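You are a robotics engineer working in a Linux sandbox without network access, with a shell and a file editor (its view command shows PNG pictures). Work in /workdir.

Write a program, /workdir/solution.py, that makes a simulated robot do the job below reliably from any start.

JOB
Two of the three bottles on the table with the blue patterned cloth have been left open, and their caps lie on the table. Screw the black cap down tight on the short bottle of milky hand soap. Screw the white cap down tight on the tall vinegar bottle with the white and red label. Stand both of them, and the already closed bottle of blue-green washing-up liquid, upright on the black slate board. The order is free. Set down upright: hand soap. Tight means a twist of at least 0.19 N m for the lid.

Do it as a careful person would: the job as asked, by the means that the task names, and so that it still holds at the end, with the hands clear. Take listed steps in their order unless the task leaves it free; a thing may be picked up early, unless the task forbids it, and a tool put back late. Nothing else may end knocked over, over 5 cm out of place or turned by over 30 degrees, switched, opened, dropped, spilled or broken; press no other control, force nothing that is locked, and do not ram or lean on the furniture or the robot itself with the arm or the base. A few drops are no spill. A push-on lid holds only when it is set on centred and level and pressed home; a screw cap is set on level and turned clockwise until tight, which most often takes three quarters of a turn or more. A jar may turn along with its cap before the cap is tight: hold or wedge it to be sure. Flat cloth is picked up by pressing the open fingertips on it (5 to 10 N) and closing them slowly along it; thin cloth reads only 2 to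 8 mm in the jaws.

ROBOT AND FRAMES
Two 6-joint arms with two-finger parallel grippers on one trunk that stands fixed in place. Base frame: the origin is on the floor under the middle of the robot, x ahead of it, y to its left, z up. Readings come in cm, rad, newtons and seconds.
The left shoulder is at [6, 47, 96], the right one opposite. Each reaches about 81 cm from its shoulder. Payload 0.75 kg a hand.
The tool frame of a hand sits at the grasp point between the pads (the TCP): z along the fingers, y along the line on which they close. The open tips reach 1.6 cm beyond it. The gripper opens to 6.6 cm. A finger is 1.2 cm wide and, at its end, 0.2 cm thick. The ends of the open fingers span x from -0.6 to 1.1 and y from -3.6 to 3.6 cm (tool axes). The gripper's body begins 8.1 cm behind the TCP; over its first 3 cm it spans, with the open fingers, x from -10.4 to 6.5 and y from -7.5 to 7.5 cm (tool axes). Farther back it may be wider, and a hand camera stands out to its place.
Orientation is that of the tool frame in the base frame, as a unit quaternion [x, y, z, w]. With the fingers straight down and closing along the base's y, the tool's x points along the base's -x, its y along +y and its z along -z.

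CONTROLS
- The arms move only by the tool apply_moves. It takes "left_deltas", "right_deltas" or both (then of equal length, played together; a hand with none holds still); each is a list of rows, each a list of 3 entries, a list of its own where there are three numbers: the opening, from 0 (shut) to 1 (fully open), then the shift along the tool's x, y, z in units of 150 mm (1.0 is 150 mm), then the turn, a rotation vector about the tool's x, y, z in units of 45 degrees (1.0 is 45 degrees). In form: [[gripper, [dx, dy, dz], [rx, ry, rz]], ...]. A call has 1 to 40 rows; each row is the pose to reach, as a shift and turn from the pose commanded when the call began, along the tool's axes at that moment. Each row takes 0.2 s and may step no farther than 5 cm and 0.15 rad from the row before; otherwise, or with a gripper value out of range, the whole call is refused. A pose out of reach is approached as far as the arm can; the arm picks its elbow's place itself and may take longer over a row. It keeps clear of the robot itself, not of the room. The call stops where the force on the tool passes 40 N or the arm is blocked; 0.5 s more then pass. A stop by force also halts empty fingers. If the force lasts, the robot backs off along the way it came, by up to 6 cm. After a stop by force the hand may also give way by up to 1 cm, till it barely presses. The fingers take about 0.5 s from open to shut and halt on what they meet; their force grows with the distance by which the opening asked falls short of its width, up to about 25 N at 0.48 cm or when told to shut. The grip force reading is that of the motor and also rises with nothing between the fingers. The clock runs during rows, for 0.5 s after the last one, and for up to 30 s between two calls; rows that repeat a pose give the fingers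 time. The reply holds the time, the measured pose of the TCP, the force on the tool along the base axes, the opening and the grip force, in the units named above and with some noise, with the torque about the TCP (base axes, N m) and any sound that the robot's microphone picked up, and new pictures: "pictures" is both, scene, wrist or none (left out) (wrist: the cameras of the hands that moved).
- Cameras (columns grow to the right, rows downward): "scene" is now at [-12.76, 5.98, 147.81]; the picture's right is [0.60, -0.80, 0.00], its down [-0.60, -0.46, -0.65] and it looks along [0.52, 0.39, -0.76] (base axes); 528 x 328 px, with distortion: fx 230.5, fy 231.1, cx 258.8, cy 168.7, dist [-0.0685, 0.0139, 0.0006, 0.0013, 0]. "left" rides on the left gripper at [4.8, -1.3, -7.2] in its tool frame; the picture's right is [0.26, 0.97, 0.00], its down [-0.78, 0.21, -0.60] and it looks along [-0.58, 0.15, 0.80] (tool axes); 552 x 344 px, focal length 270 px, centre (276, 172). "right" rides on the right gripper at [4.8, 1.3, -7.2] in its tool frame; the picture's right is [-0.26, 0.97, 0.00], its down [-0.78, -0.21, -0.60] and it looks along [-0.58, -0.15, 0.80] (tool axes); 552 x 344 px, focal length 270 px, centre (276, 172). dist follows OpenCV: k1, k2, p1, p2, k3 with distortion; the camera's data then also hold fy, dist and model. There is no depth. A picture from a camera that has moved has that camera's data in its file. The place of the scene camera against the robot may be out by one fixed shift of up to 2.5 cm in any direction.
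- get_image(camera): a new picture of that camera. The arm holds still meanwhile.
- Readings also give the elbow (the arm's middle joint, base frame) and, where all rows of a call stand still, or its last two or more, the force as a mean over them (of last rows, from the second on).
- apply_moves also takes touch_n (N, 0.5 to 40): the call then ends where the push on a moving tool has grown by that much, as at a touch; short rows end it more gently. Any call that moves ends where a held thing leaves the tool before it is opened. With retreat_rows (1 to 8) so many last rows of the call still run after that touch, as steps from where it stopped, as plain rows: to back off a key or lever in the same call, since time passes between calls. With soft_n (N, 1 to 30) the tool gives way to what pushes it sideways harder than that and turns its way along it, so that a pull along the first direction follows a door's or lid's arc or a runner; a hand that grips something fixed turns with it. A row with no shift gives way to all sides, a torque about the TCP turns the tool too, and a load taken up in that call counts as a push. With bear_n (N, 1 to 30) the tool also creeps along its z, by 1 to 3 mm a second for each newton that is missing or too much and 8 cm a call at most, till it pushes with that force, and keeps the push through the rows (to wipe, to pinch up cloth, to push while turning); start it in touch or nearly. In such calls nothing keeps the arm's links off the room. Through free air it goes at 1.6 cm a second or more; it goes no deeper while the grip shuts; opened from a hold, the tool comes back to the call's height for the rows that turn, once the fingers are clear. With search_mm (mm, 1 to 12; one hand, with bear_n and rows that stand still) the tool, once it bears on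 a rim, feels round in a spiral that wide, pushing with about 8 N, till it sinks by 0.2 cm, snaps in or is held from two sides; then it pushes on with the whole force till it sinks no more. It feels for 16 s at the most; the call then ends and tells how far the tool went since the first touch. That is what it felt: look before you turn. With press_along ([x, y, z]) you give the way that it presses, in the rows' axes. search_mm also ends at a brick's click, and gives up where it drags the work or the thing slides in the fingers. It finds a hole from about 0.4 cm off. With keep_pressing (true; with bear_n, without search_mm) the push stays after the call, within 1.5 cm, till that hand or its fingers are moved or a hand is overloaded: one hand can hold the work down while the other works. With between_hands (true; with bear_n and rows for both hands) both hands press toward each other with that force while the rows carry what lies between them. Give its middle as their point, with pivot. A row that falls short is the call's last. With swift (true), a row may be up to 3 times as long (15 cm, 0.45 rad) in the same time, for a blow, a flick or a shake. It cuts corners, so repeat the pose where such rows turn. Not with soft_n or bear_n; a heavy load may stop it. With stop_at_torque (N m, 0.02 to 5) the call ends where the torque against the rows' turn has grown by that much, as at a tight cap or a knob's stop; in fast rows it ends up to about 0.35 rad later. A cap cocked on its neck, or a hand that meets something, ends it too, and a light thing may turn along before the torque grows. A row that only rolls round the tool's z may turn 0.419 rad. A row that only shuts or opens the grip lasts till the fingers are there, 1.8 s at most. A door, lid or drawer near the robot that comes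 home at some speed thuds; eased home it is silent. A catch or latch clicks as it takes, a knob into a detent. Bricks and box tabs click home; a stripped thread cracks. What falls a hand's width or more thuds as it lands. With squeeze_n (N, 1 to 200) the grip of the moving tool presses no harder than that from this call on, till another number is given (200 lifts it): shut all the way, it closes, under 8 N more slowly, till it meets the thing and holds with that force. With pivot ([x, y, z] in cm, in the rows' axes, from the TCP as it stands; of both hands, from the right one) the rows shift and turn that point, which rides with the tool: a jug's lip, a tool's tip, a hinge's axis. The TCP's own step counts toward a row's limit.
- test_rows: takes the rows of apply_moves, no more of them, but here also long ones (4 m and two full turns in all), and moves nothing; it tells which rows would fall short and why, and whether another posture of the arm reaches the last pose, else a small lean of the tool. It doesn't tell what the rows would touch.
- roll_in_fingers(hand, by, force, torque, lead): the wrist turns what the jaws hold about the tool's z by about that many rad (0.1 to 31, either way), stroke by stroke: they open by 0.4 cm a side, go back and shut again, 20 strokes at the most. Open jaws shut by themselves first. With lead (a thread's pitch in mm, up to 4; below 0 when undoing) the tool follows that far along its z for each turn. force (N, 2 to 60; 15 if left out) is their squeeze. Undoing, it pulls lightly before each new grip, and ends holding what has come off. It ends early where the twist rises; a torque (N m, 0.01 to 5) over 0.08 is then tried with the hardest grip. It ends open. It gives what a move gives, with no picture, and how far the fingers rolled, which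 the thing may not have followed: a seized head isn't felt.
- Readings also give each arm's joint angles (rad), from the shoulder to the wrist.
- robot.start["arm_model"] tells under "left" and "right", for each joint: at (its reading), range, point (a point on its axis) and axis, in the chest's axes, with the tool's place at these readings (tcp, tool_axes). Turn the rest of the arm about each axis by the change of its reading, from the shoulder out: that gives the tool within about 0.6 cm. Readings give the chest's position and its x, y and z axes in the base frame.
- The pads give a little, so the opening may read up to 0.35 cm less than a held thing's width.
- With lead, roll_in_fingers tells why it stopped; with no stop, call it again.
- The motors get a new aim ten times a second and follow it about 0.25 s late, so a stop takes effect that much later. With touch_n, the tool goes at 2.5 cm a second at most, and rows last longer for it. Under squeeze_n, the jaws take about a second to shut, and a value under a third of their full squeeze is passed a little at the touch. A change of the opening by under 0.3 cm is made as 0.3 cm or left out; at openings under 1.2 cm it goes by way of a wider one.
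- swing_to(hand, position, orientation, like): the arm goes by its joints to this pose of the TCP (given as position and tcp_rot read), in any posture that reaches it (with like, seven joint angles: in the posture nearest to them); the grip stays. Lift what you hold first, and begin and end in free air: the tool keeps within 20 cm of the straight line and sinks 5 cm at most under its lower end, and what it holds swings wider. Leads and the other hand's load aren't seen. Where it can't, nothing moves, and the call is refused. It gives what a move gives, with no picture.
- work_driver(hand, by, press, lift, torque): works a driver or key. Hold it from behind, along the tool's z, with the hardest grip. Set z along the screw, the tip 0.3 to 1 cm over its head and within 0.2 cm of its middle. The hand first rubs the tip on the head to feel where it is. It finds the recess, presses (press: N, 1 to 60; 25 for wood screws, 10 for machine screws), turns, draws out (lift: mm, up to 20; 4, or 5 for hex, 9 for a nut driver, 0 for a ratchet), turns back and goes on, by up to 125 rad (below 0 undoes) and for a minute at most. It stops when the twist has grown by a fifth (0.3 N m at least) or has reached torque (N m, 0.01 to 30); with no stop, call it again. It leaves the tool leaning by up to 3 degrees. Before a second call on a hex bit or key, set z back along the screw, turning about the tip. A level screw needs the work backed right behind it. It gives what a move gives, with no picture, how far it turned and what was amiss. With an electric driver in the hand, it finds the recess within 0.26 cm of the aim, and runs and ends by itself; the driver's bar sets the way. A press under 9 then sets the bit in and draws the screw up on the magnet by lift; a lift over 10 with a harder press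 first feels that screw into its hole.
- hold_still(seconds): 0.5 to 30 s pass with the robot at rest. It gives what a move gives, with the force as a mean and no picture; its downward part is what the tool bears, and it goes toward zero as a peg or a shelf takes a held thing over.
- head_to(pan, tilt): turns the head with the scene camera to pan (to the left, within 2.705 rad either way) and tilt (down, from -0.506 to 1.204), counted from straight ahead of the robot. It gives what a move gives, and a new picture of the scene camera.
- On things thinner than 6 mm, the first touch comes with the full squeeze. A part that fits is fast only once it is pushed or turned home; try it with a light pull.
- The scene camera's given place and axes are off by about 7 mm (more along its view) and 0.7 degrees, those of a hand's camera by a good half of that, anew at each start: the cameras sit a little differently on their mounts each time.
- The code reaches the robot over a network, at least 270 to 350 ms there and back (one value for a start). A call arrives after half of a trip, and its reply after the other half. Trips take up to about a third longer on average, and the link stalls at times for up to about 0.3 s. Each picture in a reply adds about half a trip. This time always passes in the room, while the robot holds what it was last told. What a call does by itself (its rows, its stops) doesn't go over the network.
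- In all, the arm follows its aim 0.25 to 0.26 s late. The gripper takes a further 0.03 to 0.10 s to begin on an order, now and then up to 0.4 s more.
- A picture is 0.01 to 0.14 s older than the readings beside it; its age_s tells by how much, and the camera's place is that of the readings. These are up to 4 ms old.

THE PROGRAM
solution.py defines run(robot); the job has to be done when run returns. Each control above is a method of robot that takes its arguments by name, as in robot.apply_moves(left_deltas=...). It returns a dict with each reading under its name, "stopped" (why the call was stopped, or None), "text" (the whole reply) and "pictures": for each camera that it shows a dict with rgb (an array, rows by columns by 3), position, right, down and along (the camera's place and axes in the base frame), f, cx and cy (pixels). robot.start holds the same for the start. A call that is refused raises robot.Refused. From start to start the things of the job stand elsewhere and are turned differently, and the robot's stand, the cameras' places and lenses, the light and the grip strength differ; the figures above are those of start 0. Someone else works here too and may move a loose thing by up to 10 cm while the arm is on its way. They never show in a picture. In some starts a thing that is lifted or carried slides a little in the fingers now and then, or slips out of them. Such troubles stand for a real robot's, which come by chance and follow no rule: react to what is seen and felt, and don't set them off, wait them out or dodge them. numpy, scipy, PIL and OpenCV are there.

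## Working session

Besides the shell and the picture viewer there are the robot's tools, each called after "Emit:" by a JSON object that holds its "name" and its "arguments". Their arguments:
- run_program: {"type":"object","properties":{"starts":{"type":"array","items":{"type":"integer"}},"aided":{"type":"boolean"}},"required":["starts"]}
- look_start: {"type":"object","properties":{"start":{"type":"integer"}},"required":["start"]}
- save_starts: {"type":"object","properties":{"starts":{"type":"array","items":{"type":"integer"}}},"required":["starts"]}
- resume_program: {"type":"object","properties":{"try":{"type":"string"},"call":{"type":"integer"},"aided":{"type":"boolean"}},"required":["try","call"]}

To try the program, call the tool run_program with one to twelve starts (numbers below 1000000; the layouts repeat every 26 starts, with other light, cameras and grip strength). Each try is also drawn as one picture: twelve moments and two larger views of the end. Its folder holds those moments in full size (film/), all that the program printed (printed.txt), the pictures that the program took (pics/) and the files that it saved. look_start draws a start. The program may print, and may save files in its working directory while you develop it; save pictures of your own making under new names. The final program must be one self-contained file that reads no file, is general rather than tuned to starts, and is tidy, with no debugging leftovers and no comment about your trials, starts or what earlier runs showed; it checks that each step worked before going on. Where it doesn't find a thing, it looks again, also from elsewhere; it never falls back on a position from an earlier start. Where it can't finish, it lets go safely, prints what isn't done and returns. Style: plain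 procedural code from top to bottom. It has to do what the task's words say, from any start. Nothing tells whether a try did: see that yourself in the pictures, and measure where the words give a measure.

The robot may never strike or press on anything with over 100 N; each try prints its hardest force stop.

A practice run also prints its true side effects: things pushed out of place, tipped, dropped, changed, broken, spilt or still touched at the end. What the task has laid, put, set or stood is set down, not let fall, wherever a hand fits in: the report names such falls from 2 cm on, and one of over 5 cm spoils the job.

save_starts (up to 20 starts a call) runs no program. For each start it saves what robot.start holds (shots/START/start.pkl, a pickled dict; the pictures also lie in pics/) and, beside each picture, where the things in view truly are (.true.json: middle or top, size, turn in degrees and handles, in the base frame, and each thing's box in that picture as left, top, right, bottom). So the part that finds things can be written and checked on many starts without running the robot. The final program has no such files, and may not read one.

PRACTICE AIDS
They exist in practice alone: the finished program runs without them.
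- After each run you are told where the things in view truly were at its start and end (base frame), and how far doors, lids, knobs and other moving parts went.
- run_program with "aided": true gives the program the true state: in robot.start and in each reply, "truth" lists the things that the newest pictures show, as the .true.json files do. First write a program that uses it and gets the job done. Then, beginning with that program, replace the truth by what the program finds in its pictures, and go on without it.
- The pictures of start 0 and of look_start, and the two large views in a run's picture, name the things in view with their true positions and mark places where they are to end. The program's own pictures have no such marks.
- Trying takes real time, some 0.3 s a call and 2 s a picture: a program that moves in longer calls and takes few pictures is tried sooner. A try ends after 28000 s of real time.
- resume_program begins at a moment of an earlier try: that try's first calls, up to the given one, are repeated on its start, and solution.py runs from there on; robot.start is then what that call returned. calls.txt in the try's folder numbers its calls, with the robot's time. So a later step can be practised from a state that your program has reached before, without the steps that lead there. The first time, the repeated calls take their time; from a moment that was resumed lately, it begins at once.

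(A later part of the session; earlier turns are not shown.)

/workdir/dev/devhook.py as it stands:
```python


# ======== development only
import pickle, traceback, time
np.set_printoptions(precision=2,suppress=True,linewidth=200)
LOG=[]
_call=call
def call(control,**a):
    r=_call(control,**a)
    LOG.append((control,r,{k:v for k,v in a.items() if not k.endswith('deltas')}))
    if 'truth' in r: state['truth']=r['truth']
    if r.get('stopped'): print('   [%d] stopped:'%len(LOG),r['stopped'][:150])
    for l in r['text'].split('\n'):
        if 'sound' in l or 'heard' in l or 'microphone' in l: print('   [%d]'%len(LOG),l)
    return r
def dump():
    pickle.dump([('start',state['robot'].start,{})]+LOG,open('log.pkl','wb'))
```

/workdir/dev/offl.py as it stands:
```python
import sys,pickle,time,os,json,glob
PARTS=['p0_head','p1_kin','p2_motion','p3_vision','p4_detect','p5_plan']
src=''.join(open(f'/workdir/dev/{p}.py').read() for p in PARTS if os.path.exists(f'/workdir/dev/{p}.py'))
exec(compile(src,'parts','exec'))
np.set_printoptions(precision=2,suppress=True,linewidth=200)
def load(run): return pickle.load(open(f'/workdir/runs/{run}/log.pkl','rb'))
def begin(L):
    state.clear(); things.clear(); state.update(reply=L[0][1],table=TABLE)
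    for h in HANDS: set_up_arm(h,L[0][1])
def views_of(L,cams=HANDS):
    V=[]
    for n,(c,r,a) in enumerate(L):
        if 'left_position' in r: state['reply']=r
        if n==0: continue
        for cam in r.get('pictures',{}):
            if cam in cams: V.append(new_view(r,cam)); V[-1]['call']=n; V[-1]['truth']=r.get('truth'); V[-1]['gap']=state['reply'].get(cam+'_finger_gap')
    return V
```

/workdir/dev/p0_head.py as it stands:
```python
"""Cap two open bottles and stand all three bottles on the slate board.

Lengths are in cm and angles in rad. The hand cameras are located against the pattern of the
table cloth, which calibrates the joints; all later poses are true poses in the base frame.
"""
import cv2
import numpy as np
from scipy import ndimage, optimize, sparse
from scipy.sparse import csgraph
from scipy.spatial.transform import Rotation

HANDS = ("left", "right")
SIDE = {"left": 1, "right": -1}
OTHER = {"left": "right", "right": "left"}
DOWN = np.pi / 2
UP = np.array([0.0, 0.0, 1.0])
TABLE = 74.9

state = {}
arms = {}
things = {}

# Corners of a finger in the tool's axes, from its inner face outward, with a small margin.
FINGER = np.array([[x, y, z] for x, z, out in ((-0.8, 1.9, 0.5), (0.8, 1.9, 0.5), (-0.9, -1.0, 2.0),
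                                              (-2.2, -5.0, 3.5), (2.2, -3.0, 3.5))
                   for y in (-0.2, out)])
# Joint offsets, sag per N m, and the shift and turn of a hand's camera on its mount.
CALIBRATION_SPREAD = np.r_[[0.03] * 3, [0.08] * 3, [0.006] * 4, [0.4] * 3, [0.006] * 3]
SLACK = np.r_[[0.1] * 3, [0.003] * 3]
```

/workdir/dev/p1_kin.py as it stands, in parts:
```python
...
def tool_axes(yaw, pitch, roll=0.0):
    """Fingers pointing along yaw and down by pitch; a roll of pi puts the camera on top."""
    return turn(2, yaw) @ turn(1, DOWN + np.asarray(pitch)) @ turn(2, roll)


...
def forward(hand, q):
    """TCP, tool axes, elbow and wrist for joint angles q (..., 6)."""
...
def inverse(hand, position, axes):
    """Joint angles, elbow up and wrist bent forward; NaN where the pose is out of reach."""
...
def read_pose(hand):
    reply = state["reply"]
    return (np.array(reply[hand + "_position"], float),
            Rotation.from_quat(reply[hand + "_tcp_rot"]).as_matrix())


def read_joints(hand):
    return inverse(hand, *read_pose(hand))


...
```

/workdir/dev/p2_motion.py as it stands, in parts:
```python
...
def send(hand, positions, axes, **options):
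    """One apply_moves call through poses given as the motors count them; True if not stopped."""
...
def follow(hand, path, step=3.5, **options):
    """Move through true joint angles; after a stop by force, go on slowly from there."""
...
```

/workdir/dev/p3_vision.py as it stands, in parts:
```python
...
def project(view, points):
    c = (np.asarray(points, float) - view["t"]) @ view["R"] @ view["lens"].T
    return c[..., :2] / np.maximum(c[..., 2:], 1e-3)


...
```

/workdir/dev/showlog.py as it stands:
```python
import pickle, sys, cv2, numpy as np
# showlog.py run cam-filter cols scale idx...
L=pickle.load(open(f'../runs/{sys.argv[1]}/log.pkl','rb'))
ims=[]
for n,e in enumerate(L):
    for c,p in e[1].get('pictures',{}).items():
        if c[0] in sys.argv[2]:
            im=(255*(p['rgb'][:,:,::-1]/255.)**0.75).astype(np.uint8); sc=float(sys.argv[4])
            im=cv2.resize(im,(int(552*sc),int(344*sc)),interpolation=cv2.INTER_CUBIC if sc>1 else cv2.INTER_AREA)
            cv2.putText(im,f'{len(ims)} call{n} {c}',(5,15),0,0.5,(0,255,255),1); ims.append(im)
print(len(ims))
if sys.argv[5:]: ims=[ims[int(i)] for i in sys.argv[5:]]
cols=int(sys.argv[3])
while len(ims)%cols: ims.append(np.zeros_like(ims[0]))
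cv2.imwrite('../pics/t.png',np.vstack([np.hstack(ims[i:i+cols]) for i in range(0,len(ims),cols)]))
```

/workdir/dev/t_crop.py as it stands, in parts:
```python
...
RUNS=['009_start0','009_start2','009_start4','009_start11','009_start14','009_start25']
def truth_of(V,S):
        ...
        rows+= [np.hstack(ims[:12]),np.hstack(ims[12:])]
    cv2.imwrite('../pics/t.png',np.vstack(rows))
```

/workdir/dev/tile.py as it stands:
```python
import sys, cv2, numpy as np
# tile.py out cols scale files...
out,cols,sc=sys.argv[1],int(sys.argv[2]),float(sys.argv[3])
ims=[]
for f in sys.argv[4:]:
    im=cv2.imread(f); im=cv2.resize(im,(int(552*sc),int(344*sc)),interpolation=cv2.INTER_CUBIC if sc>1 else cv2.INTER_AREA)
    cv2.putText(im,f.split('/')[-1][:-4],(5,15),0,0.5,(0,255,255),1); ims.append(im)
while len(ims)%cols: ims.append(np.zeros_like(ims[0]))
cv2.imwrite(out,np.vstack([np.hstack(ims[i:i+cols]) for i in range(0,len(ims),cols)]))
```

```bash
cd /workdir/dev; cat > p4_detect.py <<'E'


# ---------------------------------------------------------------- finding things

# Colours as ranges of log brightness and of log red over green.
DARK = (2.0, 4.35, -0.12, 0.4)
WHITE = (4.6, 6.0, -0.1, 0.18)
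CREAM = (4.1, 6.0, -0.08, 0.25)
PALE = (4.4, 6.0, -0.33, -0.04)
RED = (2.5, 6.0, 0.3, 2.0)
RED_OR_LABEL = (2.5, 6.0, -0.1, 2.0)
# What shows of each thing: upright cylinders (radius, bottom, top, colour), and how they count.
LOOKS = {
    "black cap": [(1.5, 0, 1.6, DARK, "solid")],
    "white cap": [(1.5, 0, 1.6, WHITE, "solid")],
    "hand soap": [(3.1, 0.2, 6.2, CREAM, "solid")],
    "vinegar": [(2.45, 0.2, 9.2, RED_OR_LABEL, "solid"), (1.5, 24.9, 25.1, CREAM, "ring")],
    "washing-up liquid": [(1.5, 18.5, 20.1, PALE, "solid"), (2.0, 0.5, 9.5, PALE, "filled")],
}
ROUND = np.linspace(-np.pi, np.pi, 24, endpoint=False) + np.pi / 24


def colours_at(view, points):
    """Log colours where the points fall in the picture; NaN where they are hidden."""
    if "log" not in view:
        view["log"] = np.log(cv2.GaussianBlur(view["rgb"].astype(np.float32), (0, 0), 0.6) + 6)
        view["log"][view["mask"] < 255] = np.nan
    pixels = project(view, points).astype(np.float32)
    return cv2.remap(view["log"], pixels, None, cv2.INTER_LINEAR, borderValue=(np.nan,) * 3)


def likeness(colours, colour):
    brightness, redness = colours[..., 1], colours[..., 0] - colours[..., 1]
    margins = [(brightness - colour[0]) / 0.4, (colour[1] - brightness) / 0.4,
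               (redness - colour[2]) / 0.1, (colour[3] - redness) / 0.1]
    return np.clip(np.min(margins, axis=0) + 0.7, 0, 1)


def outline(view, feet, radius, bottom, top):
    """Points and outward normals along the outline of an upright cylinder on each foot."""
    toward = view["t"][:2] - feet[:, :2]
    flank = np.arccos(np.minimum(radius / np.linalg.norm(toward, axis=1, keepdims=True), 1))
    angles, heights = ROUND + 0 * flank, np.where(np.abs(ROUND) < flank, bottom, top)
    if top - bottom > radius:
        rungs = np.where(flank > 0.8, np.linspace(bottom, top, 6)[1:-1], top)
        angles, heights = np.c_[angles, flank + 0 * rungs, -flank + 0 * rungs], np.c_[heights, rungs, rungs]
    angles = angles + np.arctan2(toward[:, 1:], toward[:, :1])
    normals = np.stack([np.cos(angles), np.sin(angles), 0 * angles], -1)
    return feet[:, None] + radius * normals + heights[..., None] * UP, normals


def evidence(view, feet, part, reach):
    """How well each point of a part's outline shows in the picture, from 0 to 1; NaN if hidden."""
    radius, bottom, top, colour, kind = part
    points, normals = outline(view, feet, radius, bottom, top)
    pixel = np.linalg.norm(points - view["t"], axis=-1, keepdims=True) / view["lens"][0, 0]
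    step = normals * np.maximum(reach, 1.3 * pixel)
    core = colours_at(view, points - 0.7 * radius * normals)
    inside, outside = colours_at(view, points - step), colours_at(view, points + step)
    if kind == "filled":
        return likeness(core, colour) * likeness(inside, colour)
    if kind == "ring":
        inside = colours_at(view, points - 0.15 * normals)
        return likeness(inside, colour) * np.tanh(np.linalg.norm(inside - outside, axis=-1) / 0.4) * np.tanh(np.linalg.norm(inside - core, axis=-1) / 0.4)
    edge = np.tanh(np.linalg.norm(inside - outside, axis=-1) / 0.5)
    return edge * likeness(inside, colour) * likeness(core, colour)


def scores(views, feet, parts, reach):
    total = 1.0
    for part in parts:
        shown, seen = 0.0, 0.25
        for view in views:
            e = evidence(view, feet, part, reach)
            shown, seen = shown + np.nan_to_num(e).mean(1), seen + np.isfinite(e).mean(1)
        total = total * shown / seen
    return total ** (1 / len(parts))


def grid(centre, half, step):
    x, y = np.meshgrid(*(c + np.arange(-h, h + 1e-6, step) for c, h in zip(centre, np.broadcast_to(half, 2))))
    return np.c_[x.ravel(), y.ravel(), np.full(x.size, centre[2])]
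E
cat > t_det.py <<'E'
from t_crop import *
NM={'black cap':'black','white cap':'white','hand soap':'soap','vinegar':'vinegar','washing-up liquid':'washing'}
res={}
for run in RUNS:
    V,S,st,ar=pickle.load(open(f'../runs/{run}/cal.pkl','rb')); T=truth_of(V,S); state.update(st)
    y0=T['soap']['centre'][1]-14 if run[-2:]!='25' else -15
    F=grid([40,y0,state['table']],[20,36],0.4)
    for name,parts in LOOKS.items():
        p=np.array(T[NM[name]]['centre'][:2]); t=time.time()
        sh=np.zeros((len(parts),len(V),len(F))); se=sh.copy()
        for i,part in enumerate(parts):
            for j,v in enumerate(V):
                e=evidence(v,F,part,0.3); sh[i,j]=np.nan_to_num(e).mean(1); se[i,j]=np.isfinite(e).mean(1)
        s=(sh.sum(1)/(se.sum(1)+1.0)).prod(0)**(1/len(parts)); k=s.argmax(); far=np.linalg.norm(F[:,:2]-F[k,:2],axis=1)>2.0
        s1=(sh/(se+0.25)).prod(0)**(1/len(parts))*1.25; near=np.linalg.norm(F[:,:2]-F[k,:2],axis=1)<0.8
        vis=se[:,:,k].min(0)>0.7
        print(run[4:],name[:7],'err',F[k,:2]-p,'%.2f %.2f'%(s[k],s[far].max()),'single',s1[vis][:,near].max(1),'false %.2f'%s1[:,far].max(),'t %.0f'%(time.time()-t))
E
python3 t_det.py 2>&1 | grep -v Warn
```

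```text
start0 black c err [-0.4  0.2] 0.47 0.37 single [0.83 0.53 0.52 0.78 0.32] false 0.64 t 4
start0 white c err [-0.  -0.2] 0.85 0.37 single [0.97 0.79 0.98 0.98 1.   0.99 1.   1.  ] false 0.64 t 4
start0 hand so err [-0.4  0.4] 0.60 0.26 single [0.69 0.79 0.71 0.87] false 0.59 t 4
start0 vinegar err [-0.4  0.1] 0.61 0.19 single [0.54 0.72 0.84 0.73 0.91] false 0.48 t 7
start0 washing err [-0.   0.1] 0.57 0.30 single [0.67 0.83 0.78] false 0.69 t 7
start2 black c err [ 0.4 -0.2] 0.52 0.42 single [0.78 0.76 0.73 0.43] false 0.79 t 4
start2 white c err [-0.  -0.2] 0.76 0.39 single [0.75 0.7  0.91 0.87 0.99 1.   1.   1.  ] false 0.76 t 4
start2 hand so err [ 0.4 -0.4] 0.64 0.25 single [0.7  0.71 0.95 0.95] false 0.65 t 4
start2 vinegar err [-0.  -0.4] 0.63 0.24 single [0.45 0.82 0.85 0.9 ] false 0.47 t 7
start2 washing err [-0.  -0.1] 0.64 0.32 single [0.64 0.67 0.9  0.93 0.78] false 0.59 t 7
start4 black c err [-0.6  0.2] 0.54 0.47 single [0.78 0.82 0.58] false 0.72 t 4
start4 white c err [-0.6 -0.2] 0.61 0.37 single [0.07 0.05 0.79 0.99 1.   1.  ] false 0.96 t 3
start4 hand so err [-0.6 -0. ] 0.73 0.23 single [0.84 1.   1.  ] false 0.64 t 4
start4 vinegar err [-0.6 -0. ] 0.68 0.23 single [0.7  0.85 0.87 0.89] false 0.43 t 6
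start4 washing err [-0.6 -0.1] 0.65 0.39 single [0.61 0.92 0.6 ] false 0.72 t 6
start11 black c err [-0.2  0.6] 0.43 0.42 single [0.63 0.73 0.62 0.62 0.33 0.41] false 0.66 t 3
start11 white c err [-0.2  0.2] 0.68 0.46 single [0.65 0.44 0.78 1.   1.   1.  ] false 0.98 t 3
start11 hand so err [-0.2  0.4] 0.70 0.28 single [0.85 0.77 1.   0.94 0.63 0.86] false 0.56 t 3
start11 vinegar err [-0.4  0.2] 0.61 0.29 single [0.89] false 0.60 t 5
start11 washing err [-0.2  0.3] 0.59 0.36 single [0.63 0.69 0.78 0.76] false 0.63 t 6
start14 black c err [ 1.  -0.2] 0.59 0.38 single [0.68 0.57 0.85 0.61 0.72 0.72] false 0.62 t 4
start14 white c err [ 0.6 -0.6] 0.50 0.36 single [0.74 0.86] false 0.90 t 3
start14 hand so err [ 1. -0.] 0.75 0.28 single [0.74 0.78 0.83 0.86 0.93 0.99 0.97] false 0.82 t 3
start14 vinegar err [ 0.6 -0.4] 0.46 0.19 single [0.72 0.6 ] false 0.37 t 6
start14 washing err [ 0.8 -0.6] 0.59 0.32 single [0.68 0.77 0.94] false 0.70 t 6
start25 black c err [ 1.  -0.2] 0.48 0.33 single [0.51 0.44 0.51 0.65 0.66 0.55 0.67 0.74] false 0.73 t 3
start25 white c err [ 1.  -0.2] 0.71 0.26 single [0.73 1.   0.76 0.89 1.  ] false 0.75 t 3
start25 hand so err [1.  0.1] 0.48 0.21 single [0.38 0.51 0.53 0.63 0.74 0.59] false 0.56 t 3
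start25 vinegar err [ 1.  -0.4] 0.52 0.21 single [0.57 0.88] false 0.54 t 6
start25 washing err [ 0.8 -0.1] 0.69 0.46 single [0.85 0.82 0.94] false 0.69 t 6
```

```bash
cd /workdir/dev; cat > t_det.py <<'E'
from t_crop import *
NM={'black cap':'black','white cap':'white','hand soap':'soap','vinegar':'vinegar','washing-up liquid':'washing'}
FP={n:[] for n in NM}; TP={n:[] for n in NM}
def crop(v,foot,parts,txt):
    h=max(p[2] for p in parts); p=foot+UP*h/2; u=project(v,p); r=max(4,h*0.7)*v['lens'][0,0]/np.linalg.norm(p-v['t'])
    M=np.array([[75/r,0,75-u[0]*75/r],[0,75/r,75-u[1]*75/r]])
    im=cv2.warpAffine((255*(v['rgb'][:,:,::-1]/255.)**0.7).astype(np.uint8),M,(150,150),flags=cv2.INTER_CUBIC)
    for part in parts:
        for q in project(v,outline(v,foot[None],*part[:3])[0][0]): cv2.circle(im,tuple((M@np.r_[q,1]).round().astype(int)),1,(0,0,255),-1)
    cv2.putText(im,txt,(3,12),0,0.45,(0,255,255),1); return im
for run in RUNS:
    V,S,st,ar=pickle.load(open(f'../runs/{run}/cal.pkl','rb')); T=truth_of(V,S); state.update(st)
    y0=T['soap']['centre'][1]-14 if run[-2:]!='25' else -15
    F=grid([40,y0,state['table']],[20,36],0.4)
    for name,parts in LOOKS.items():
        p=np.array(T[NM[name]]['centre'][:2]); t=time.time()
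        sh=np.zeros((len(parts),len(V),len(F))); se=sh.copy()
        for i,part in enumerate(parts):
            for j,v in enumerate(V):
                sh[i,j],se[i,j]=support(v,F,part,0.3)
        s=(sh.sum(1)/(se.sum(1)+1.0)).prod(0)**(1/len(parts)); k=s.argmax(); far=np.linalg.norm(F[:,:2]-F[k,:2],axis=1)>2.0
        s1=(sh/(se+0.25)).prod(0)**(1/len(parts))*1.25; near=np.linalg.norm(F[:,:2]-F[k,:2],axis=1)<0.8
        vis=se[:,:,k].min(0)>0.7
        for j,v in enumerate(V):
            m=np.where(far,s1[j],0).argmax(); FP[name].append((s1[j,m],crop(v,F[m],parts,'%.2f'%s1[j,m])))
            if vis[j]: m=np.where(near,s1[j],0).argmax(); TP[name].append((s1[j,m],crop(v,F[m],parts,'%.2f'%s1[j,m])))
        print(run[4:],name[:7],'err',F[k,:2]-p,'%.2f %.2f'%(s[k],s[far].max()),'single',s1[vis][:,near].max(1),'false %.2f'%s1[:,far].max(),'t %.0f'%(time.time()-t))
rows=[]
for n in NM:
    rows.append(np.hstack([x[1] for x in sorted(FP[n],key=lambda x:-x[0])[:6]]+[x[1] for x in sorted(TP[n],key=lambda x:x[0])[:6]]))
cv2.imwrite('../pics/t.png',np.vstack(rows))
E
python3 - <<'E'
s=open('p4_detect.py').read()
a=s.index('def evidence'); b=s.index('def grid')
s=s[:a]+'''def support(view, feet, part, reach):
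    """For each foot: the share of a part's outline that the picture bears out, and that it shows."""
    radius, bottom, top, colour, kind = part
    points, normals = outline(view, feet, radius, bottom, top)
    pixel = np.linalg.norm(points - view["t"], axis=-1, keepdims=True) / view["lens"][0, 0]
    step = normals * np.maximum(reach, 1.3 * pixel)
    core = colours_at(view, points - 0.7 * radius * normals)
    inside = colours_at(view, points - (0.15 * normals if kind == "ring" else step))
    outside = colours_at(view, points + step)
    fit = likeness(inside, colour) * (contrast(inside, core) if kind == "ring" else likeness(core, colour))
    if kind != "filled":
        fit *= contrast(inside, outside)
    seen = np.isfinite(fit).mean(1)
    return np.nan_to_num(fit).mean(1) ** 2 / (seen + 1e-6), seen


def contrast(a, b):
    d = a - b
    return np.tanh((d[..., 1] / 0.4) ** 2 + ((d[..., 0] - d[..., 1:].mean(-1)) / 0.25) ** 2)


'''+s[b:]
open('p4_detect.py','w').write(s)
E
python3 t_det.py 2>&1 | grep -v Warn
```

```text
start0 black c err [-0.4  0.2] 0.34 0.14 single [0.73 0.3  0.3  0.64 0.17] false 0.48 t 4
start0 white c err [-0.  -0.2] 0.83 0.11 single [0.92 0.6  0.97 0.97 1.   1.   1.   1.  ] false 0.33 t 4
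start0 hand so err [-0.4 -0. ] 0.45 0.08 single [0.53 0.63 0.53 0.76] false 0.32 t 4
start0 vinegar err [-0.4  0.1] 0.50 0.05 single [0.28 0.55 0.79 0.65 0.88] false 0.17 t 5
start0 washing err [-0.   0.1] 0.40 0.16 single [0.42 0.68 0.58] false 0.49 t 7
start2 black c err [ 0.4 -0.2] 0.44 0.19 single [0.68 0.69 0.65 0.4 ] false 0.62 t 4
start2 white c err [-0.  -0.2] 0.67 0.12 single [0.57 0.44 0.83 0.77 0.98 1.   1.   1.  ] false 0.66 t 4
start2 hand so err [ 0.4 -0.4] 0.54 0.07 single [0.51 0.54 0.96 0.9 ] false 0.46 t 4
start2 vinegar err [-0.  -0.4] 0.54 0.09 single [0.25 0.74 0.81 0.86] false 0.15 t 7
start2 washing err [-0.  -0.1] 0.49 0.14 single [0.41 0.47 0.86 0.8  0.61] false 0.33 t 8
start4 black c err [-0.6  0.2] 0.46 0.24 single [0.72 0.76 0.43] false 0.62 t 4
start4 white c err [-0.6 -0.2] 0.58 0.17 single [0.   0.   0.64 0.99 1.   1.  ] false 0.86 t 4
start4 hand so err [-0.6 -0. ] 0.66 0.06 single [0.69 1.   1.  ] false 0.46 t 4
start4 vinegar err [-0.6 -0. ] 0.63 0.08 single [0.62 0.76 0.83 0.87] false 0.13 t 6
start4 washing err [-0.6  0.3] 0.50 0.23 single [0.38 0.84 0.35] false 0.47 t 7
start11 black c err [-0.2  0.6] 0.30 0.20 single [0.56 0.61 0.46 0.5  0.22 0.26] false 0.58 t 4
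start11 white c err [-0.2  0.2] 0.59 0.21 single [0.43 0.09 0.66 1.   1.   1.  ] false 0.94 t 4
start11 hand so err [-0.2  0.4] 0.60 0.08 single [0.73 0.6  1.   0.92 0.42 0.73] false 0.47 t 4
start11 vinegar err [-0.4  0.2] 0.50 0.12 single [0.9] false 0.26 t 6
start11 washing err [-0.2  0.3] 0.44 0.17 single [0.42 0.47 0.62 0.59] false 0.40 t 7
start14 black c err [ 1.  -0.2] 0.49 0.17 single [0.55 0.38 0.83 0.47 0.61 0.62] false 0.49 t 4
start14 white c err [ 0.6 -0.6] 0.42 0.12 single [0.61 0.76] false 0.79 t 4
start14 hand so err [ 1.  -0.4] 0.65 0.06 single [0.58 0.58 0.7  0.75 0.86 0.98 0.95] false 0.52 t 4
start14 vinegar err [ 0.6 -0.4] 0.33 0.04 single [0.55 0.38] false 0.11 t 7
start14 washing err [ 0.8 -0.6] 0.45 0.18 single [0.48 0.58 0.86] false 0.47 t 7
start25 black c err [ 1.  -0.2] 0.33 0.13 single [0.34 0.28 0.32 0.53 0.57 0.35 0.5  0.6 ] false 0.66 t 3
start25 white c err [ 1.  -0.2] 0.64 0.07 single [0.49 1.   0.56 0.82 1.  ] false 0.42 t 4
start25 hand so err [1.  0.1] 0.30 0.06 single [0.2  0.3  0.3  0.44 0.59 0.38] false 0.35 t 4
start25 vinegar err [ 1.  -0.4] 0.41 0.06 single [0.21 0.9 ] false 0.19 t 7
start25 washing err [ 0.8 -0.1] 0.59 0.26 single [0.71 0.7  0.85] false 0.51 t 8
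```

View /workdir/pics/t.png

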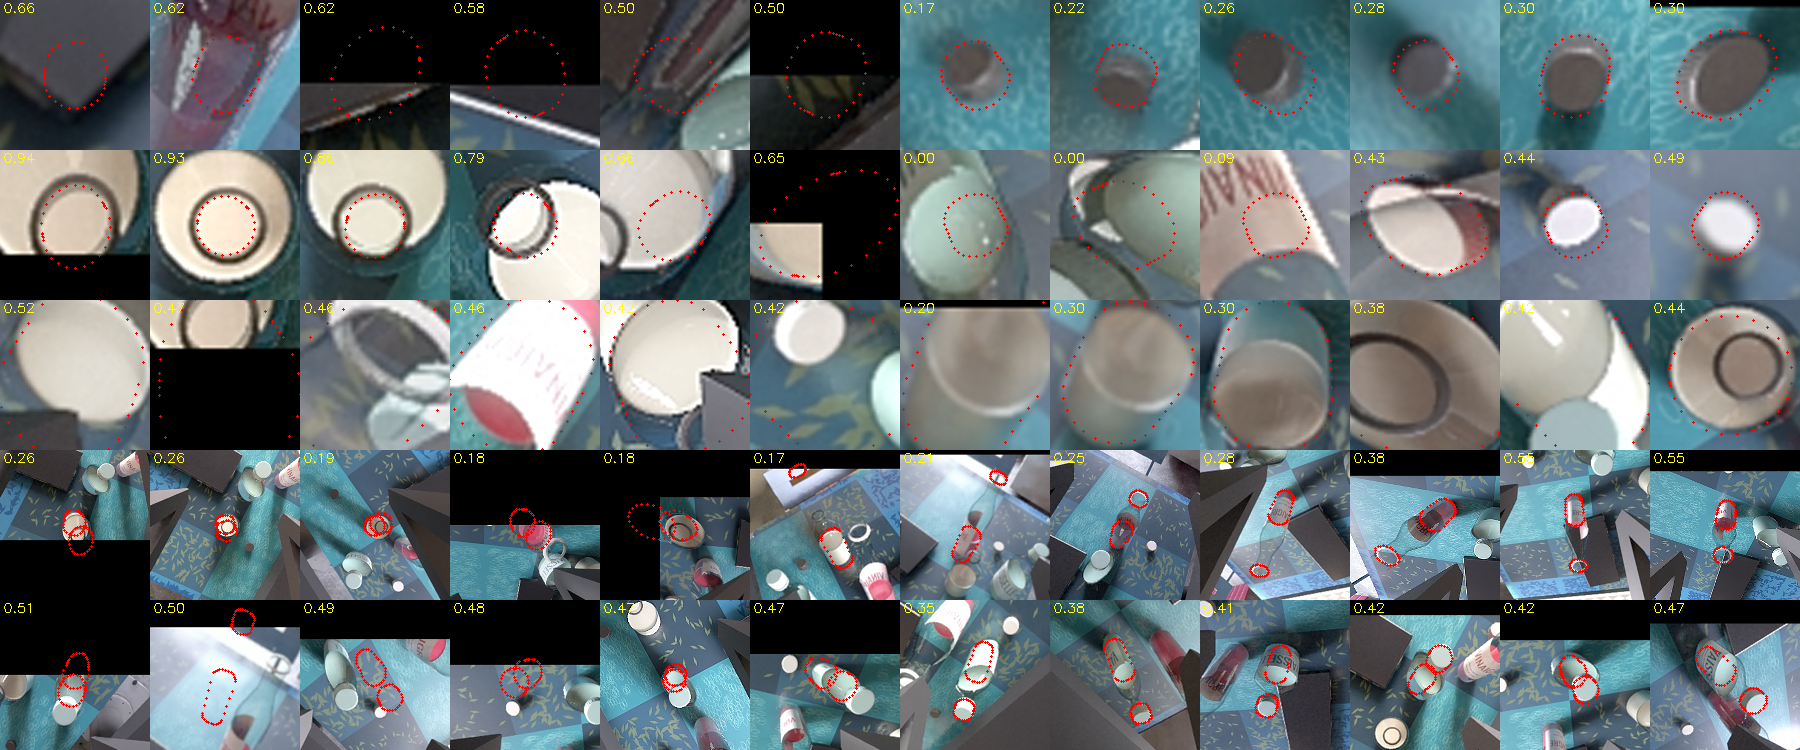

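```bash
cd /workdir/dev
cat p4_detect.py | sed -n 1,200p | wc -l; python3 showlog.py 006_start1 lr 3 1.0 | tail -1; ls ../runs/006_start1/pics | head -40
```

```text
75
8
000_left.json
000_left.png
000_right.json
000_right.png
000_scene.json
000_scene.png
005_scene.json
005_scene.png
013_right.json
013_right.png
022_right.json
022_right.png
023_right.json
023_right.png
023_scene.json
023_scene.png
024_right.json
024_right.png
024_scene.json
024_scene.png
035_right.json
035_right.png
035_scene.json
035_scene.png
041_right.json
041_right.png
041_scene.json
041_scene.png
```

```bash
cd /workdir/dev; python3 tile.py ../pics/t.png 3 1.1 ../runs/006_start1/pics/0{13,22,23,24,35,41}_right.png
```

```text
(no output)
```

View /workdir/pics/t.png

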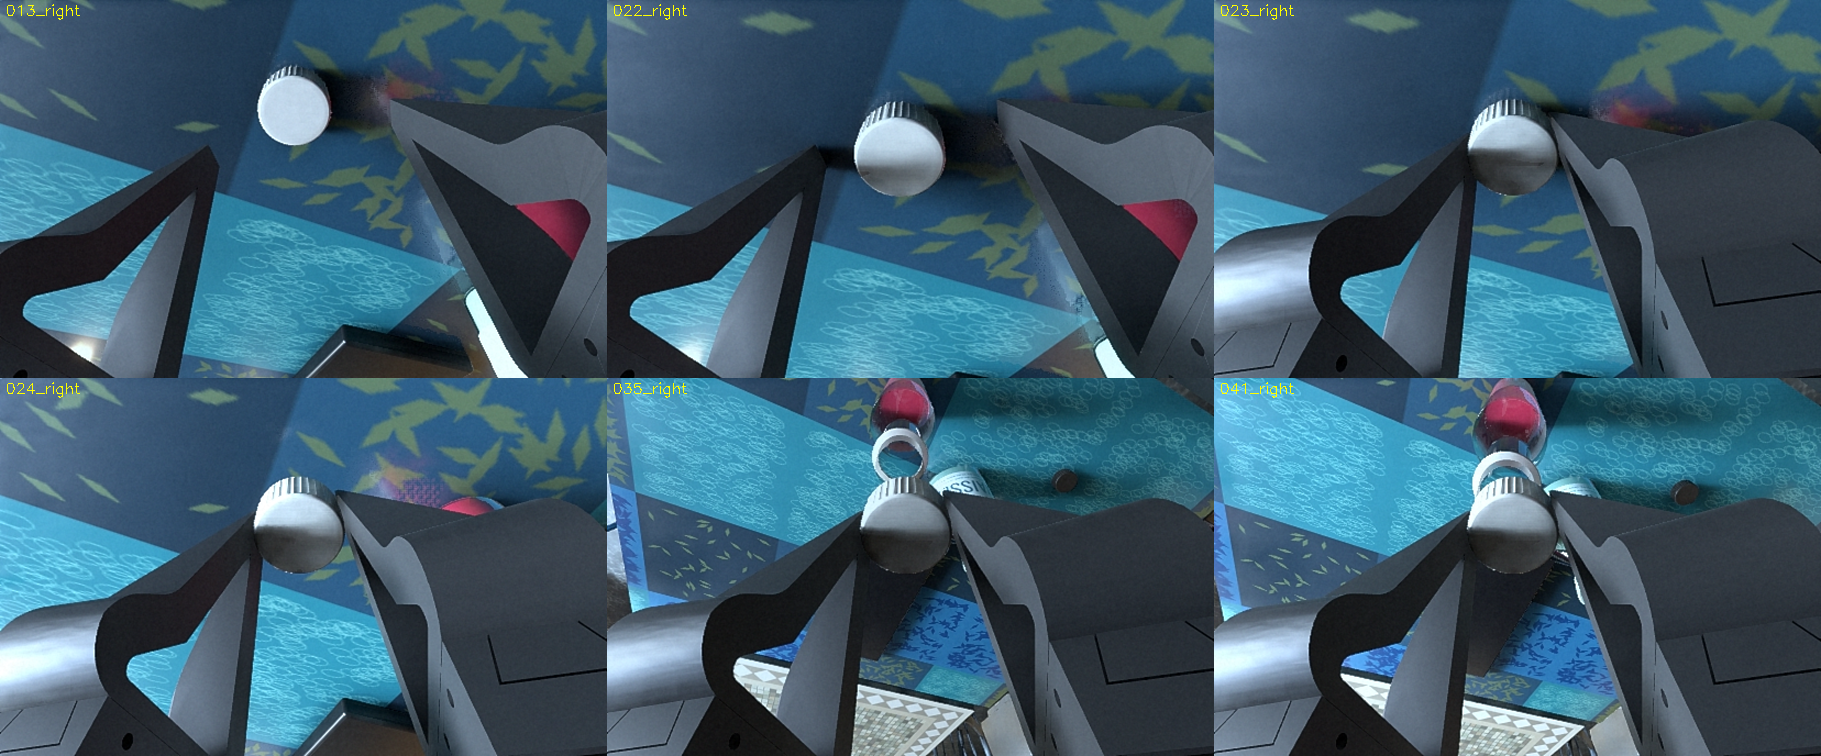

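```bash
cd /workdir/dev; cat > probe6.py <<'E'
def run(robot):
    V,S,st,ar=pickle.load(open('/workdir/runs/009_start11/cal.pkl','rb'))
    state.update(st); arms.update(ar)
    state.update(robot=robot,reply=robot.start)
    for h in HANDS: arms[h]['command']=read_pose(h)
    out=[]
    print(arms['left']['low'],arms['left']['high'],arms['right']['low'],arms['right']['high'],arms['left']['crank'])
    try:
        for h,p,R in (('right',[36,-22,108],tool_axes(0.7,DOWN)),('left',[58,8,108],tool_axes(-1.1,0.45,np.pi))):
            q0=inverse(h,p,R); follow(h,q0); q0=inverse(h,*arms[h]['command'])
            seq=list(np.arange(0,41,8))+[40,40,40]+list(np.arange(32,-41,-8))+[-40,-40]+list(np.arange(-32,1,8))+[0,0,0]
            for d in seq:
                q=q0+d*1e-3
                send(h,*forward(h,q[None])[:2]); r=state['reply']
                out.append((h,r['time_s'],d,(read_joints(h)-q0)*1e3,r[h+'_wrist_force']))
            follow(h,inverse(h,[30,SIDE[h]*47,115],tool_axes(0,DOWN)))
    except Exception: traceback.print_exc()
    pickle.dump(out,open('out.pkl','wb'))
E
cat p0_head.py p1_kin.py p2_motion.py p3_vision.py devhook.py probe6.py > ../solution.py
```

```text
(no output)
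```

Emit:
{"name": "resume_program", "arguments": {"try": "009_start11", "call": 33}}

```text
start 11: the program ran to its end; ended at 155 s after 62 calls; force stops 0; side effects: none; picture: runs/012_start11/film.png
truly, at the start (base frame, cm): washing-up liquid bottle middle [36.6, 1.7, 84.8], turned -33.0 degrees; slate board middle [59.0, 0.0, 75.8], turned 0.0 degrees; hand soap bottle middle [37.0, 14.0, 82.8], turned 0.0 degrees; vinegar cleaner bottle middle [28.0, -6.6, 88.3], turned 179.0 degrees; lid middle [36.6, 1.7, 94.2], turned -33.0 degrees; lid middle [27.0, 17.0, 75.7], turned 0.0 degrees; lid middle [27.0, -17.0, 75.7], turned 0.0 degrees
truly, at the end (base frame, cm): washing-up liquid bottle middle [36.6, 1.7, 84.8], turned -33.0 degrees; slate board middle [59.0, 0.0, 75.8], turned 0.0 degrees; hand soap bottle middle [37.0, 14.0, 82.8], turned 0.0 degrees; vinegar cleaner bottle middle [28.0, -6.6, 88.3], turned 179.0 degrees
[-3.05 -1.82  0.03 -3.05 -1.83 -3.05] [3.05 1.22 3.11 3.05 2.2  3.05] [-3.05 -1.82  0.03 -3.05 -1.83 -3.05] [3.05 1.22 3.11 3.05 2.2  3.05] 0.1959241423247987
```

```bash
cd /workdir/dev; python3 -c "
import pickle,numpy as np
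np.set_printoptions(precision=1,suppress=True,linewidth=200)
for h,t,d,q,f in pickle.load(open('../runs/012_start11/out.pkl','rb')): print(h[0],'%.1f'%t,d,q,np.round(f))
"
```

```text
r 81.4 0 [  7.1 -13.   -1.1 -14.9  10.9   4.4] [-10.  -9.  -6.]
r 82.5 8 [15.  -8.8 -0.6 -9.9  8.6 12.9] [-0. -2.  2.]
r 83.5 16 [24.5 -1.1  5.  -6.2 17.5 20.2] [ 1. -0.  4.]
r 84.6 24 [33.2  5.  17.3  1.  24.1 27.7] [1. 1. 4.]
r 85.6 32 [42.  14.2 22.6 10.7 34.  38.6] [1. 0. 4.]
r 86.7 40 [50.6 21.2 31.7 17.4 39.  47.7] [1. 1. 4.]
r 87.8 40 [50.7 21.7 32.2 18.2 39.9 47.9] [ 1. -1.  4.]
r 88.9 40 [51.4 22.7 32.  17.1 41.7 48.5] [0. 0. 3.]
r 90.0 40 [51.6 22.3 33.4 17.1 40.6 48.7] [-1. -1.  2.]
r 91.0 32 [46.5 22.1 32.3 14.  40.9 43.3] [-10.  -9.  -8.]
r 92.1 24 [35.1 22.  28.6 12.  36.7 31.7] [-6. -4. -5.]
r 93.2 16 [30.7 22.2 15.9 -3.5 31.3 26.6] [-4. -3. -5.]
r 94.2 8 [ 23.9  23.5   3.8 -10.7  23.3  19.2] [-1. -0. -5.]
r 95.2 0 [ 16.2  17.5   0.6 -21.5  14.8  10.4] [ 0.  2. -5.]
r 96.2 -8 [  6.9   8.7  -6.4 -23.8   5.9   0.8] [ 0.  1. -5.]
r 97.5 -16 [ -4.3  -0.4 -16.1 -28.7  -3.4 -11. ] [ 3.  2. -4.]
r 98.5 -24 [ -8.6  -8.3 -22.7 -39.8 -10.7 -16.6] [ 1.  2. -6.]
r 99.5 -32 [-15.  -13.  -35.8 -48.6 -15.6 -25. ] [ 2.  2. -4.]
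r 100.6 -40 [-23.2 -22.6 -41.6 -55.  -23.6 -34. ] [ 1.  2. -7.]
r 101.7 -40 [-25.4 -23.  -44.5 -54.  -24.7 -36.3] [ 0.  2. -6.]
r 102.7 -40 [-24.3 -23.5 -45.1 -56.6 -24.9 -35.4] [ 2.  3. -5.]
r 103.7 -32 [-19.9 -24.5 -44.2 -55.1 -25.2 -30.9] [7. 3. 2.]
r 104.9 -24 [-11.2 -24.2 -32.8 -47.3 -22.4 -21. ] [8. 7. 7.]
r 106.0 -16 [ -8.6 -23.9 -25.5 -33.8 -13.1 -16.1] [6. 2. 6.]
r 107.0 -8 [  0.4 -25.6 -20.9 -24.8  -6.3  -8. ] [1. 0. 3.]
r 108.0 0 [  8.  -16.4 -13.3 -18.2   4.3   0.4] [ 1. -1.  5.]
r 109.1 0 [  8.2 -16.1 -12.  -17.5   4.6   0.7] [ 1. -0.  4.]
r 110.3 0 [  8.2 -16.2 -11.6 -17.5   4.3   0.7] [ 0. -0.  4.]
r 111.4 0 [  9.2 -15.1 -12.1 -18.8   6.2   1.5] [-0. -0.  3.]
l 120.0 0 [  2.6  -8.6   9.4 -22.2   8.2   2.5] [-18.  10.  -2.]
l 121.0 8 [ 11.   -1.8   9.8 -13.5   6.2   6.8] [-6.  3.  1.]
l 122.0 16 [18.4  5.3 14.8  4.2 12.5 14.3] [ 3. -2.  6.]
l 123.1 24 [25.6 14.5 20.1  7.3 24.9 24.1] [ 2. -1.  5.]
l 124.1 32 [32.8 20.9 27.2 13.  33.  34.1] [ 3. -2.  5.]
l 125.2 40 [42.1 26.8 38.8 18.8 37.8 42.4] [ 3. -1.  6.]
l 126.3 40 [41.8 28.6 38.6 21.7 38.5 42.2] [ 2. -2.  5.]
l 127.3 40 [42.5 28.4 39.7 17.  37.8 46.2] [ 2. -1.  5.]
l 128.4 40 [42.  29.5 39.9 20.5 39.6 42. ] [ 1. -1.  5.]
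l 129.4 32 [40.6 28.2 42.6 15.2 34.9 40.6] [-10.   6.  -2.]
l 130.6 24 [29.1 28.  33.6 14.6 34.9 23.4] [-14.   7.  -4.]
l 131.8 16 [25.4 26.9 26.1 -6.7 22.3 29.1] [-8.  4. -6.]
l 132.9 8 [ 16.1  27.6  18.  -12.5  16.7  18.5] [-5.  2. -6.]
l 134.0 0 [  8.5  26.9   9.4 -19.1   8.   11.1] [-4.  1. -7.]
l 135.1 -8 [  0.5  21.2   3.9 -30.3   0.3   4.2] [-0.  0. -8.]
l 136.1 -16 [ -7.7  16.9  -3.9 -24.7 -11.5 -14. ] [-1.  0. -8.]
l 137.2 -24 [-15.9   6.6 -12.  -36.3 -19.2 -19.6] [ 3. -0. -6.]
l 138.4 -32 [-24.2   0.8 -28.  -52.7 -23.3 -19.2] [ 6. -3. -4.]
l 139.5 -40 [-31.8 -10.8 -30.2 -50.5 -36.1 -36.1] [ 6. -2. -5.]
l 140.5 -40 [-32.1 -13.1 -29.2 -48.8 -38.8 -39.9] [11. -5. -2.]
l 141.6 -40 [-32.9 -13.6 -28.6 -44.2 -38.5 -43.4] [10. -5. -2.]
l 142.7 -32 [-30.3 -14.2 -28.4 -40.6 -31.4 -41.9] [10. -4.  1.]
l 143.8 -24 [-19.2 -14.9 -21.6 -42.3 -30.6 -20.2] [ 7. -3.  1.]
l 144.8 -16 [-12.  -15.9 -18.6 -39.2 -19.5 -15.2] [ 8. -3.  5.]
l 145.9 -8 [ -4.3 -14.6  -4.4 -21.  -11.9 -12.2] [-1.  1.  3.]
l 147.1 0 [  3.3 -12.4   1.6 -10.9  -6.   -5.9] [ 3. -2.  6.]
l 148.2 0 [  3.4 -10.7   0.9  -9.2  -4.3  -6.1] [ 3. -1.  5.]
l 149.2 0 [  3.7  -9.8   0.1 -12.5  -3.4  -2.1] [ 2. -2.  4.]
l 150.3 0 [  3.8 -10.    1.  -13.4  -2.5  -1.1] [ 2. -1.  4.]
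```

```bash
cd /workdir/dev; cat > t_n.py <<'E'
from offl import *
V,S,st,ar=pickle.load(open('/workdir/runs/009_start11/cal.pkl','rb')); state.update(st); arms.update(ar)
L=load('011_start11'); k=0
for n,(c,r,a) in enumerate(L):
    if 'left_position' in r and n>2 and k<7:
        state['reply']=r; k+=1
        print(r['right_position'],r['right_tcp_rot'],r['right_joint angles'],(read_joints('right')-np.delete(r['right_joint angles'],2))*1e3)
print(L[3][1]['text']); print([ (k,type(v).__name__) for k,v in L[3][1].items()])
p=[r['pictures']['right'] for c,r,a in L if c=='get_image']
for x in p[:3]: print({k:v for k,v in x.items() if k!='rgb'})
E
python3 t_n.py
```

```text
[32.55, -16.38, 121.07] [0.377, 0.415, 0.604, -0.566] [0.424, -0.12, 0.0, 2.135, 2.096, 1.398, 0.92] [-1.61 -0.14 -1.79 -1.4  -1.47  1.95]
[32.54, -16.38, 121.0] [0.378, 0.414, 0.604, -0.566] [0.424, -0.119, 0.0, 2.135, 2.096, 1.396, 0.92] [-0.81 -1.69  1.47  0.8  -0.65  0.55]
[32.54, -16.37, 120.98] [0.378, 0.415, 0.603, -0.567] [0.424, -0.119, 0.0, 2.135, 2.096, 1.396, 0.92] [-1.52 -0.16 -0.32 -2.18  1.36  3.14]
[32.59, -16.35, 120.96] [0.378, 0.414, 0.603, -0.567] [0.424, -0.119, 0.0, 2.136, 2.098, 1.396, 0.92] [-1.02  1.65 -1.71 -2.05  1.4   2.13]
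[32.59, -16.34, 120.95] [0.379, 0.414, 0.603, -0.567] [0.424, -0.119, 0.0, 2.136, 2.098, 1.396, 0.92] [-0.64  0.8  -1.19 -2.18 -0.69  3.12]
[32.6, -16.33, 120.93] [0.379, 0.414, 0.603, -0.567] [0.424, -0.119, 0.0, 2.136, 2.098, 1.396, 0.92] [-0.47  1.52 -1.23 -1.99 -0.48  2.45]
[32.61, -16.33, 120.92] [0.379, 0.414, 0.603, -0.567] [0.424, -0.117, 0.0, 2.136, 2.098, 1.396, 0.922] [-0.61 -0.04 -1.34 -2.02 -0.21  0.22]
time_s: 89.2
left_position: [32.42, 17.28, 108.52]
left_tcp_rot: [0.96, 0.277, -0.013, 0.028]
left_wrist_force: [-9.4, 9.2, -5.8]
left_mean force: [-9.29, 10.29, -6.47]
left_moment: [0.27, 0.14, 0.0]
left_finger_gap: 6.6
left_grip_force: 0.0
left_joint angles: [0.82, 0.11, 0.0, 1.351, 0.047, 1.642, -1.758]
left_elbow: [12.28, 40.29, 125.19]
right_position: [32.55, -16.38, 121.07]
right_tcp_rot: [0.377, 0.415, 0.604, -0.566]
right_wrist_force: [-1.0, -1.8, 2.1]
right_mean force: [-0.71, -1.98, 2.73]
right_moment: [0.05, -0.18, 0.26]
right_finger_gap: 6.6
right_grip_force: 0.1
right_joint angles: [0.424, -0.12, 0.0, 2.135, 2.096, 1.398, 0.92]
right_elbow: [8.12, -45.98, 126.5]
chest position: [-0.01, 0.01, 96.01]
chest axes: [[1.0, 0.0, 0.0], [0.0, 1.0, 0.0], [0.0, 0.0, 1.0]]
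head pan, tilt: [0.002, 0.902]
[('stopped', 'NoneType'), ('text', 'str'), ('time_s', 'float'), ('left_position', 'list'), ('left_tcp_rot', 'list'), ('left_wrist_force', 'list'), ('left_mean force', 'list'), ('left_moment', 'list'), ('left_finger_gap', 'float'), ('left_grip_force', 'float'), ('left_joint angles', 'list'), ('left_elbow', 'list'), ('right_position', 'list'), ('right_tcp_rot', 'list'), ('right_wrist_force', 'list'), ('right_mean force', 'list'), ('right_moment', 'list'), ('right_finger_gap', 'float'), ('right_grip_force', 'float'), ('right_joint angles', 'list'), ('right_elbow', 'list'), ('chest position', 'list'), ('chest axes', 'list'), ('head pan, tilt', 'list'), ('pictures', 'dict')]
{'position': array([ 33.53, -24.78, 122.8 ]), 'right': array([ 0.98,  0.08, -0.16]), 'down': array([-0.14, -0.26, -0.96]), 'along': array([-0.12,  0.96, -0.25]), 'f': 269.6, 'cx': 276.0, 'cy': 172.0, 'age_s': 0.038}
{'position': array([ 33.54, -24.79, 122.73]), 'right': array([ 0.98,  0.08, -0.16]), 'down': array([-0.14, -0.26, -0.95]), 'along': array([-0.12,  0.96, -0.25]), 'f': 269.6, 'cx': 276.0, 'cy': 172.0, 'age_s': 0.018}
{'position': array([ 33.56, -24.77, 122.68]), 'right': array([ 0.98,  0.08, -0.17]), 'down': array([-0.14, -0.26, -0.95]), 'along': array([-0.12,  0.96, -0.25]), 'f': 269.6, 'cx': 276.0, 'cy': 172.0, 'age_s': 0.04}
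```

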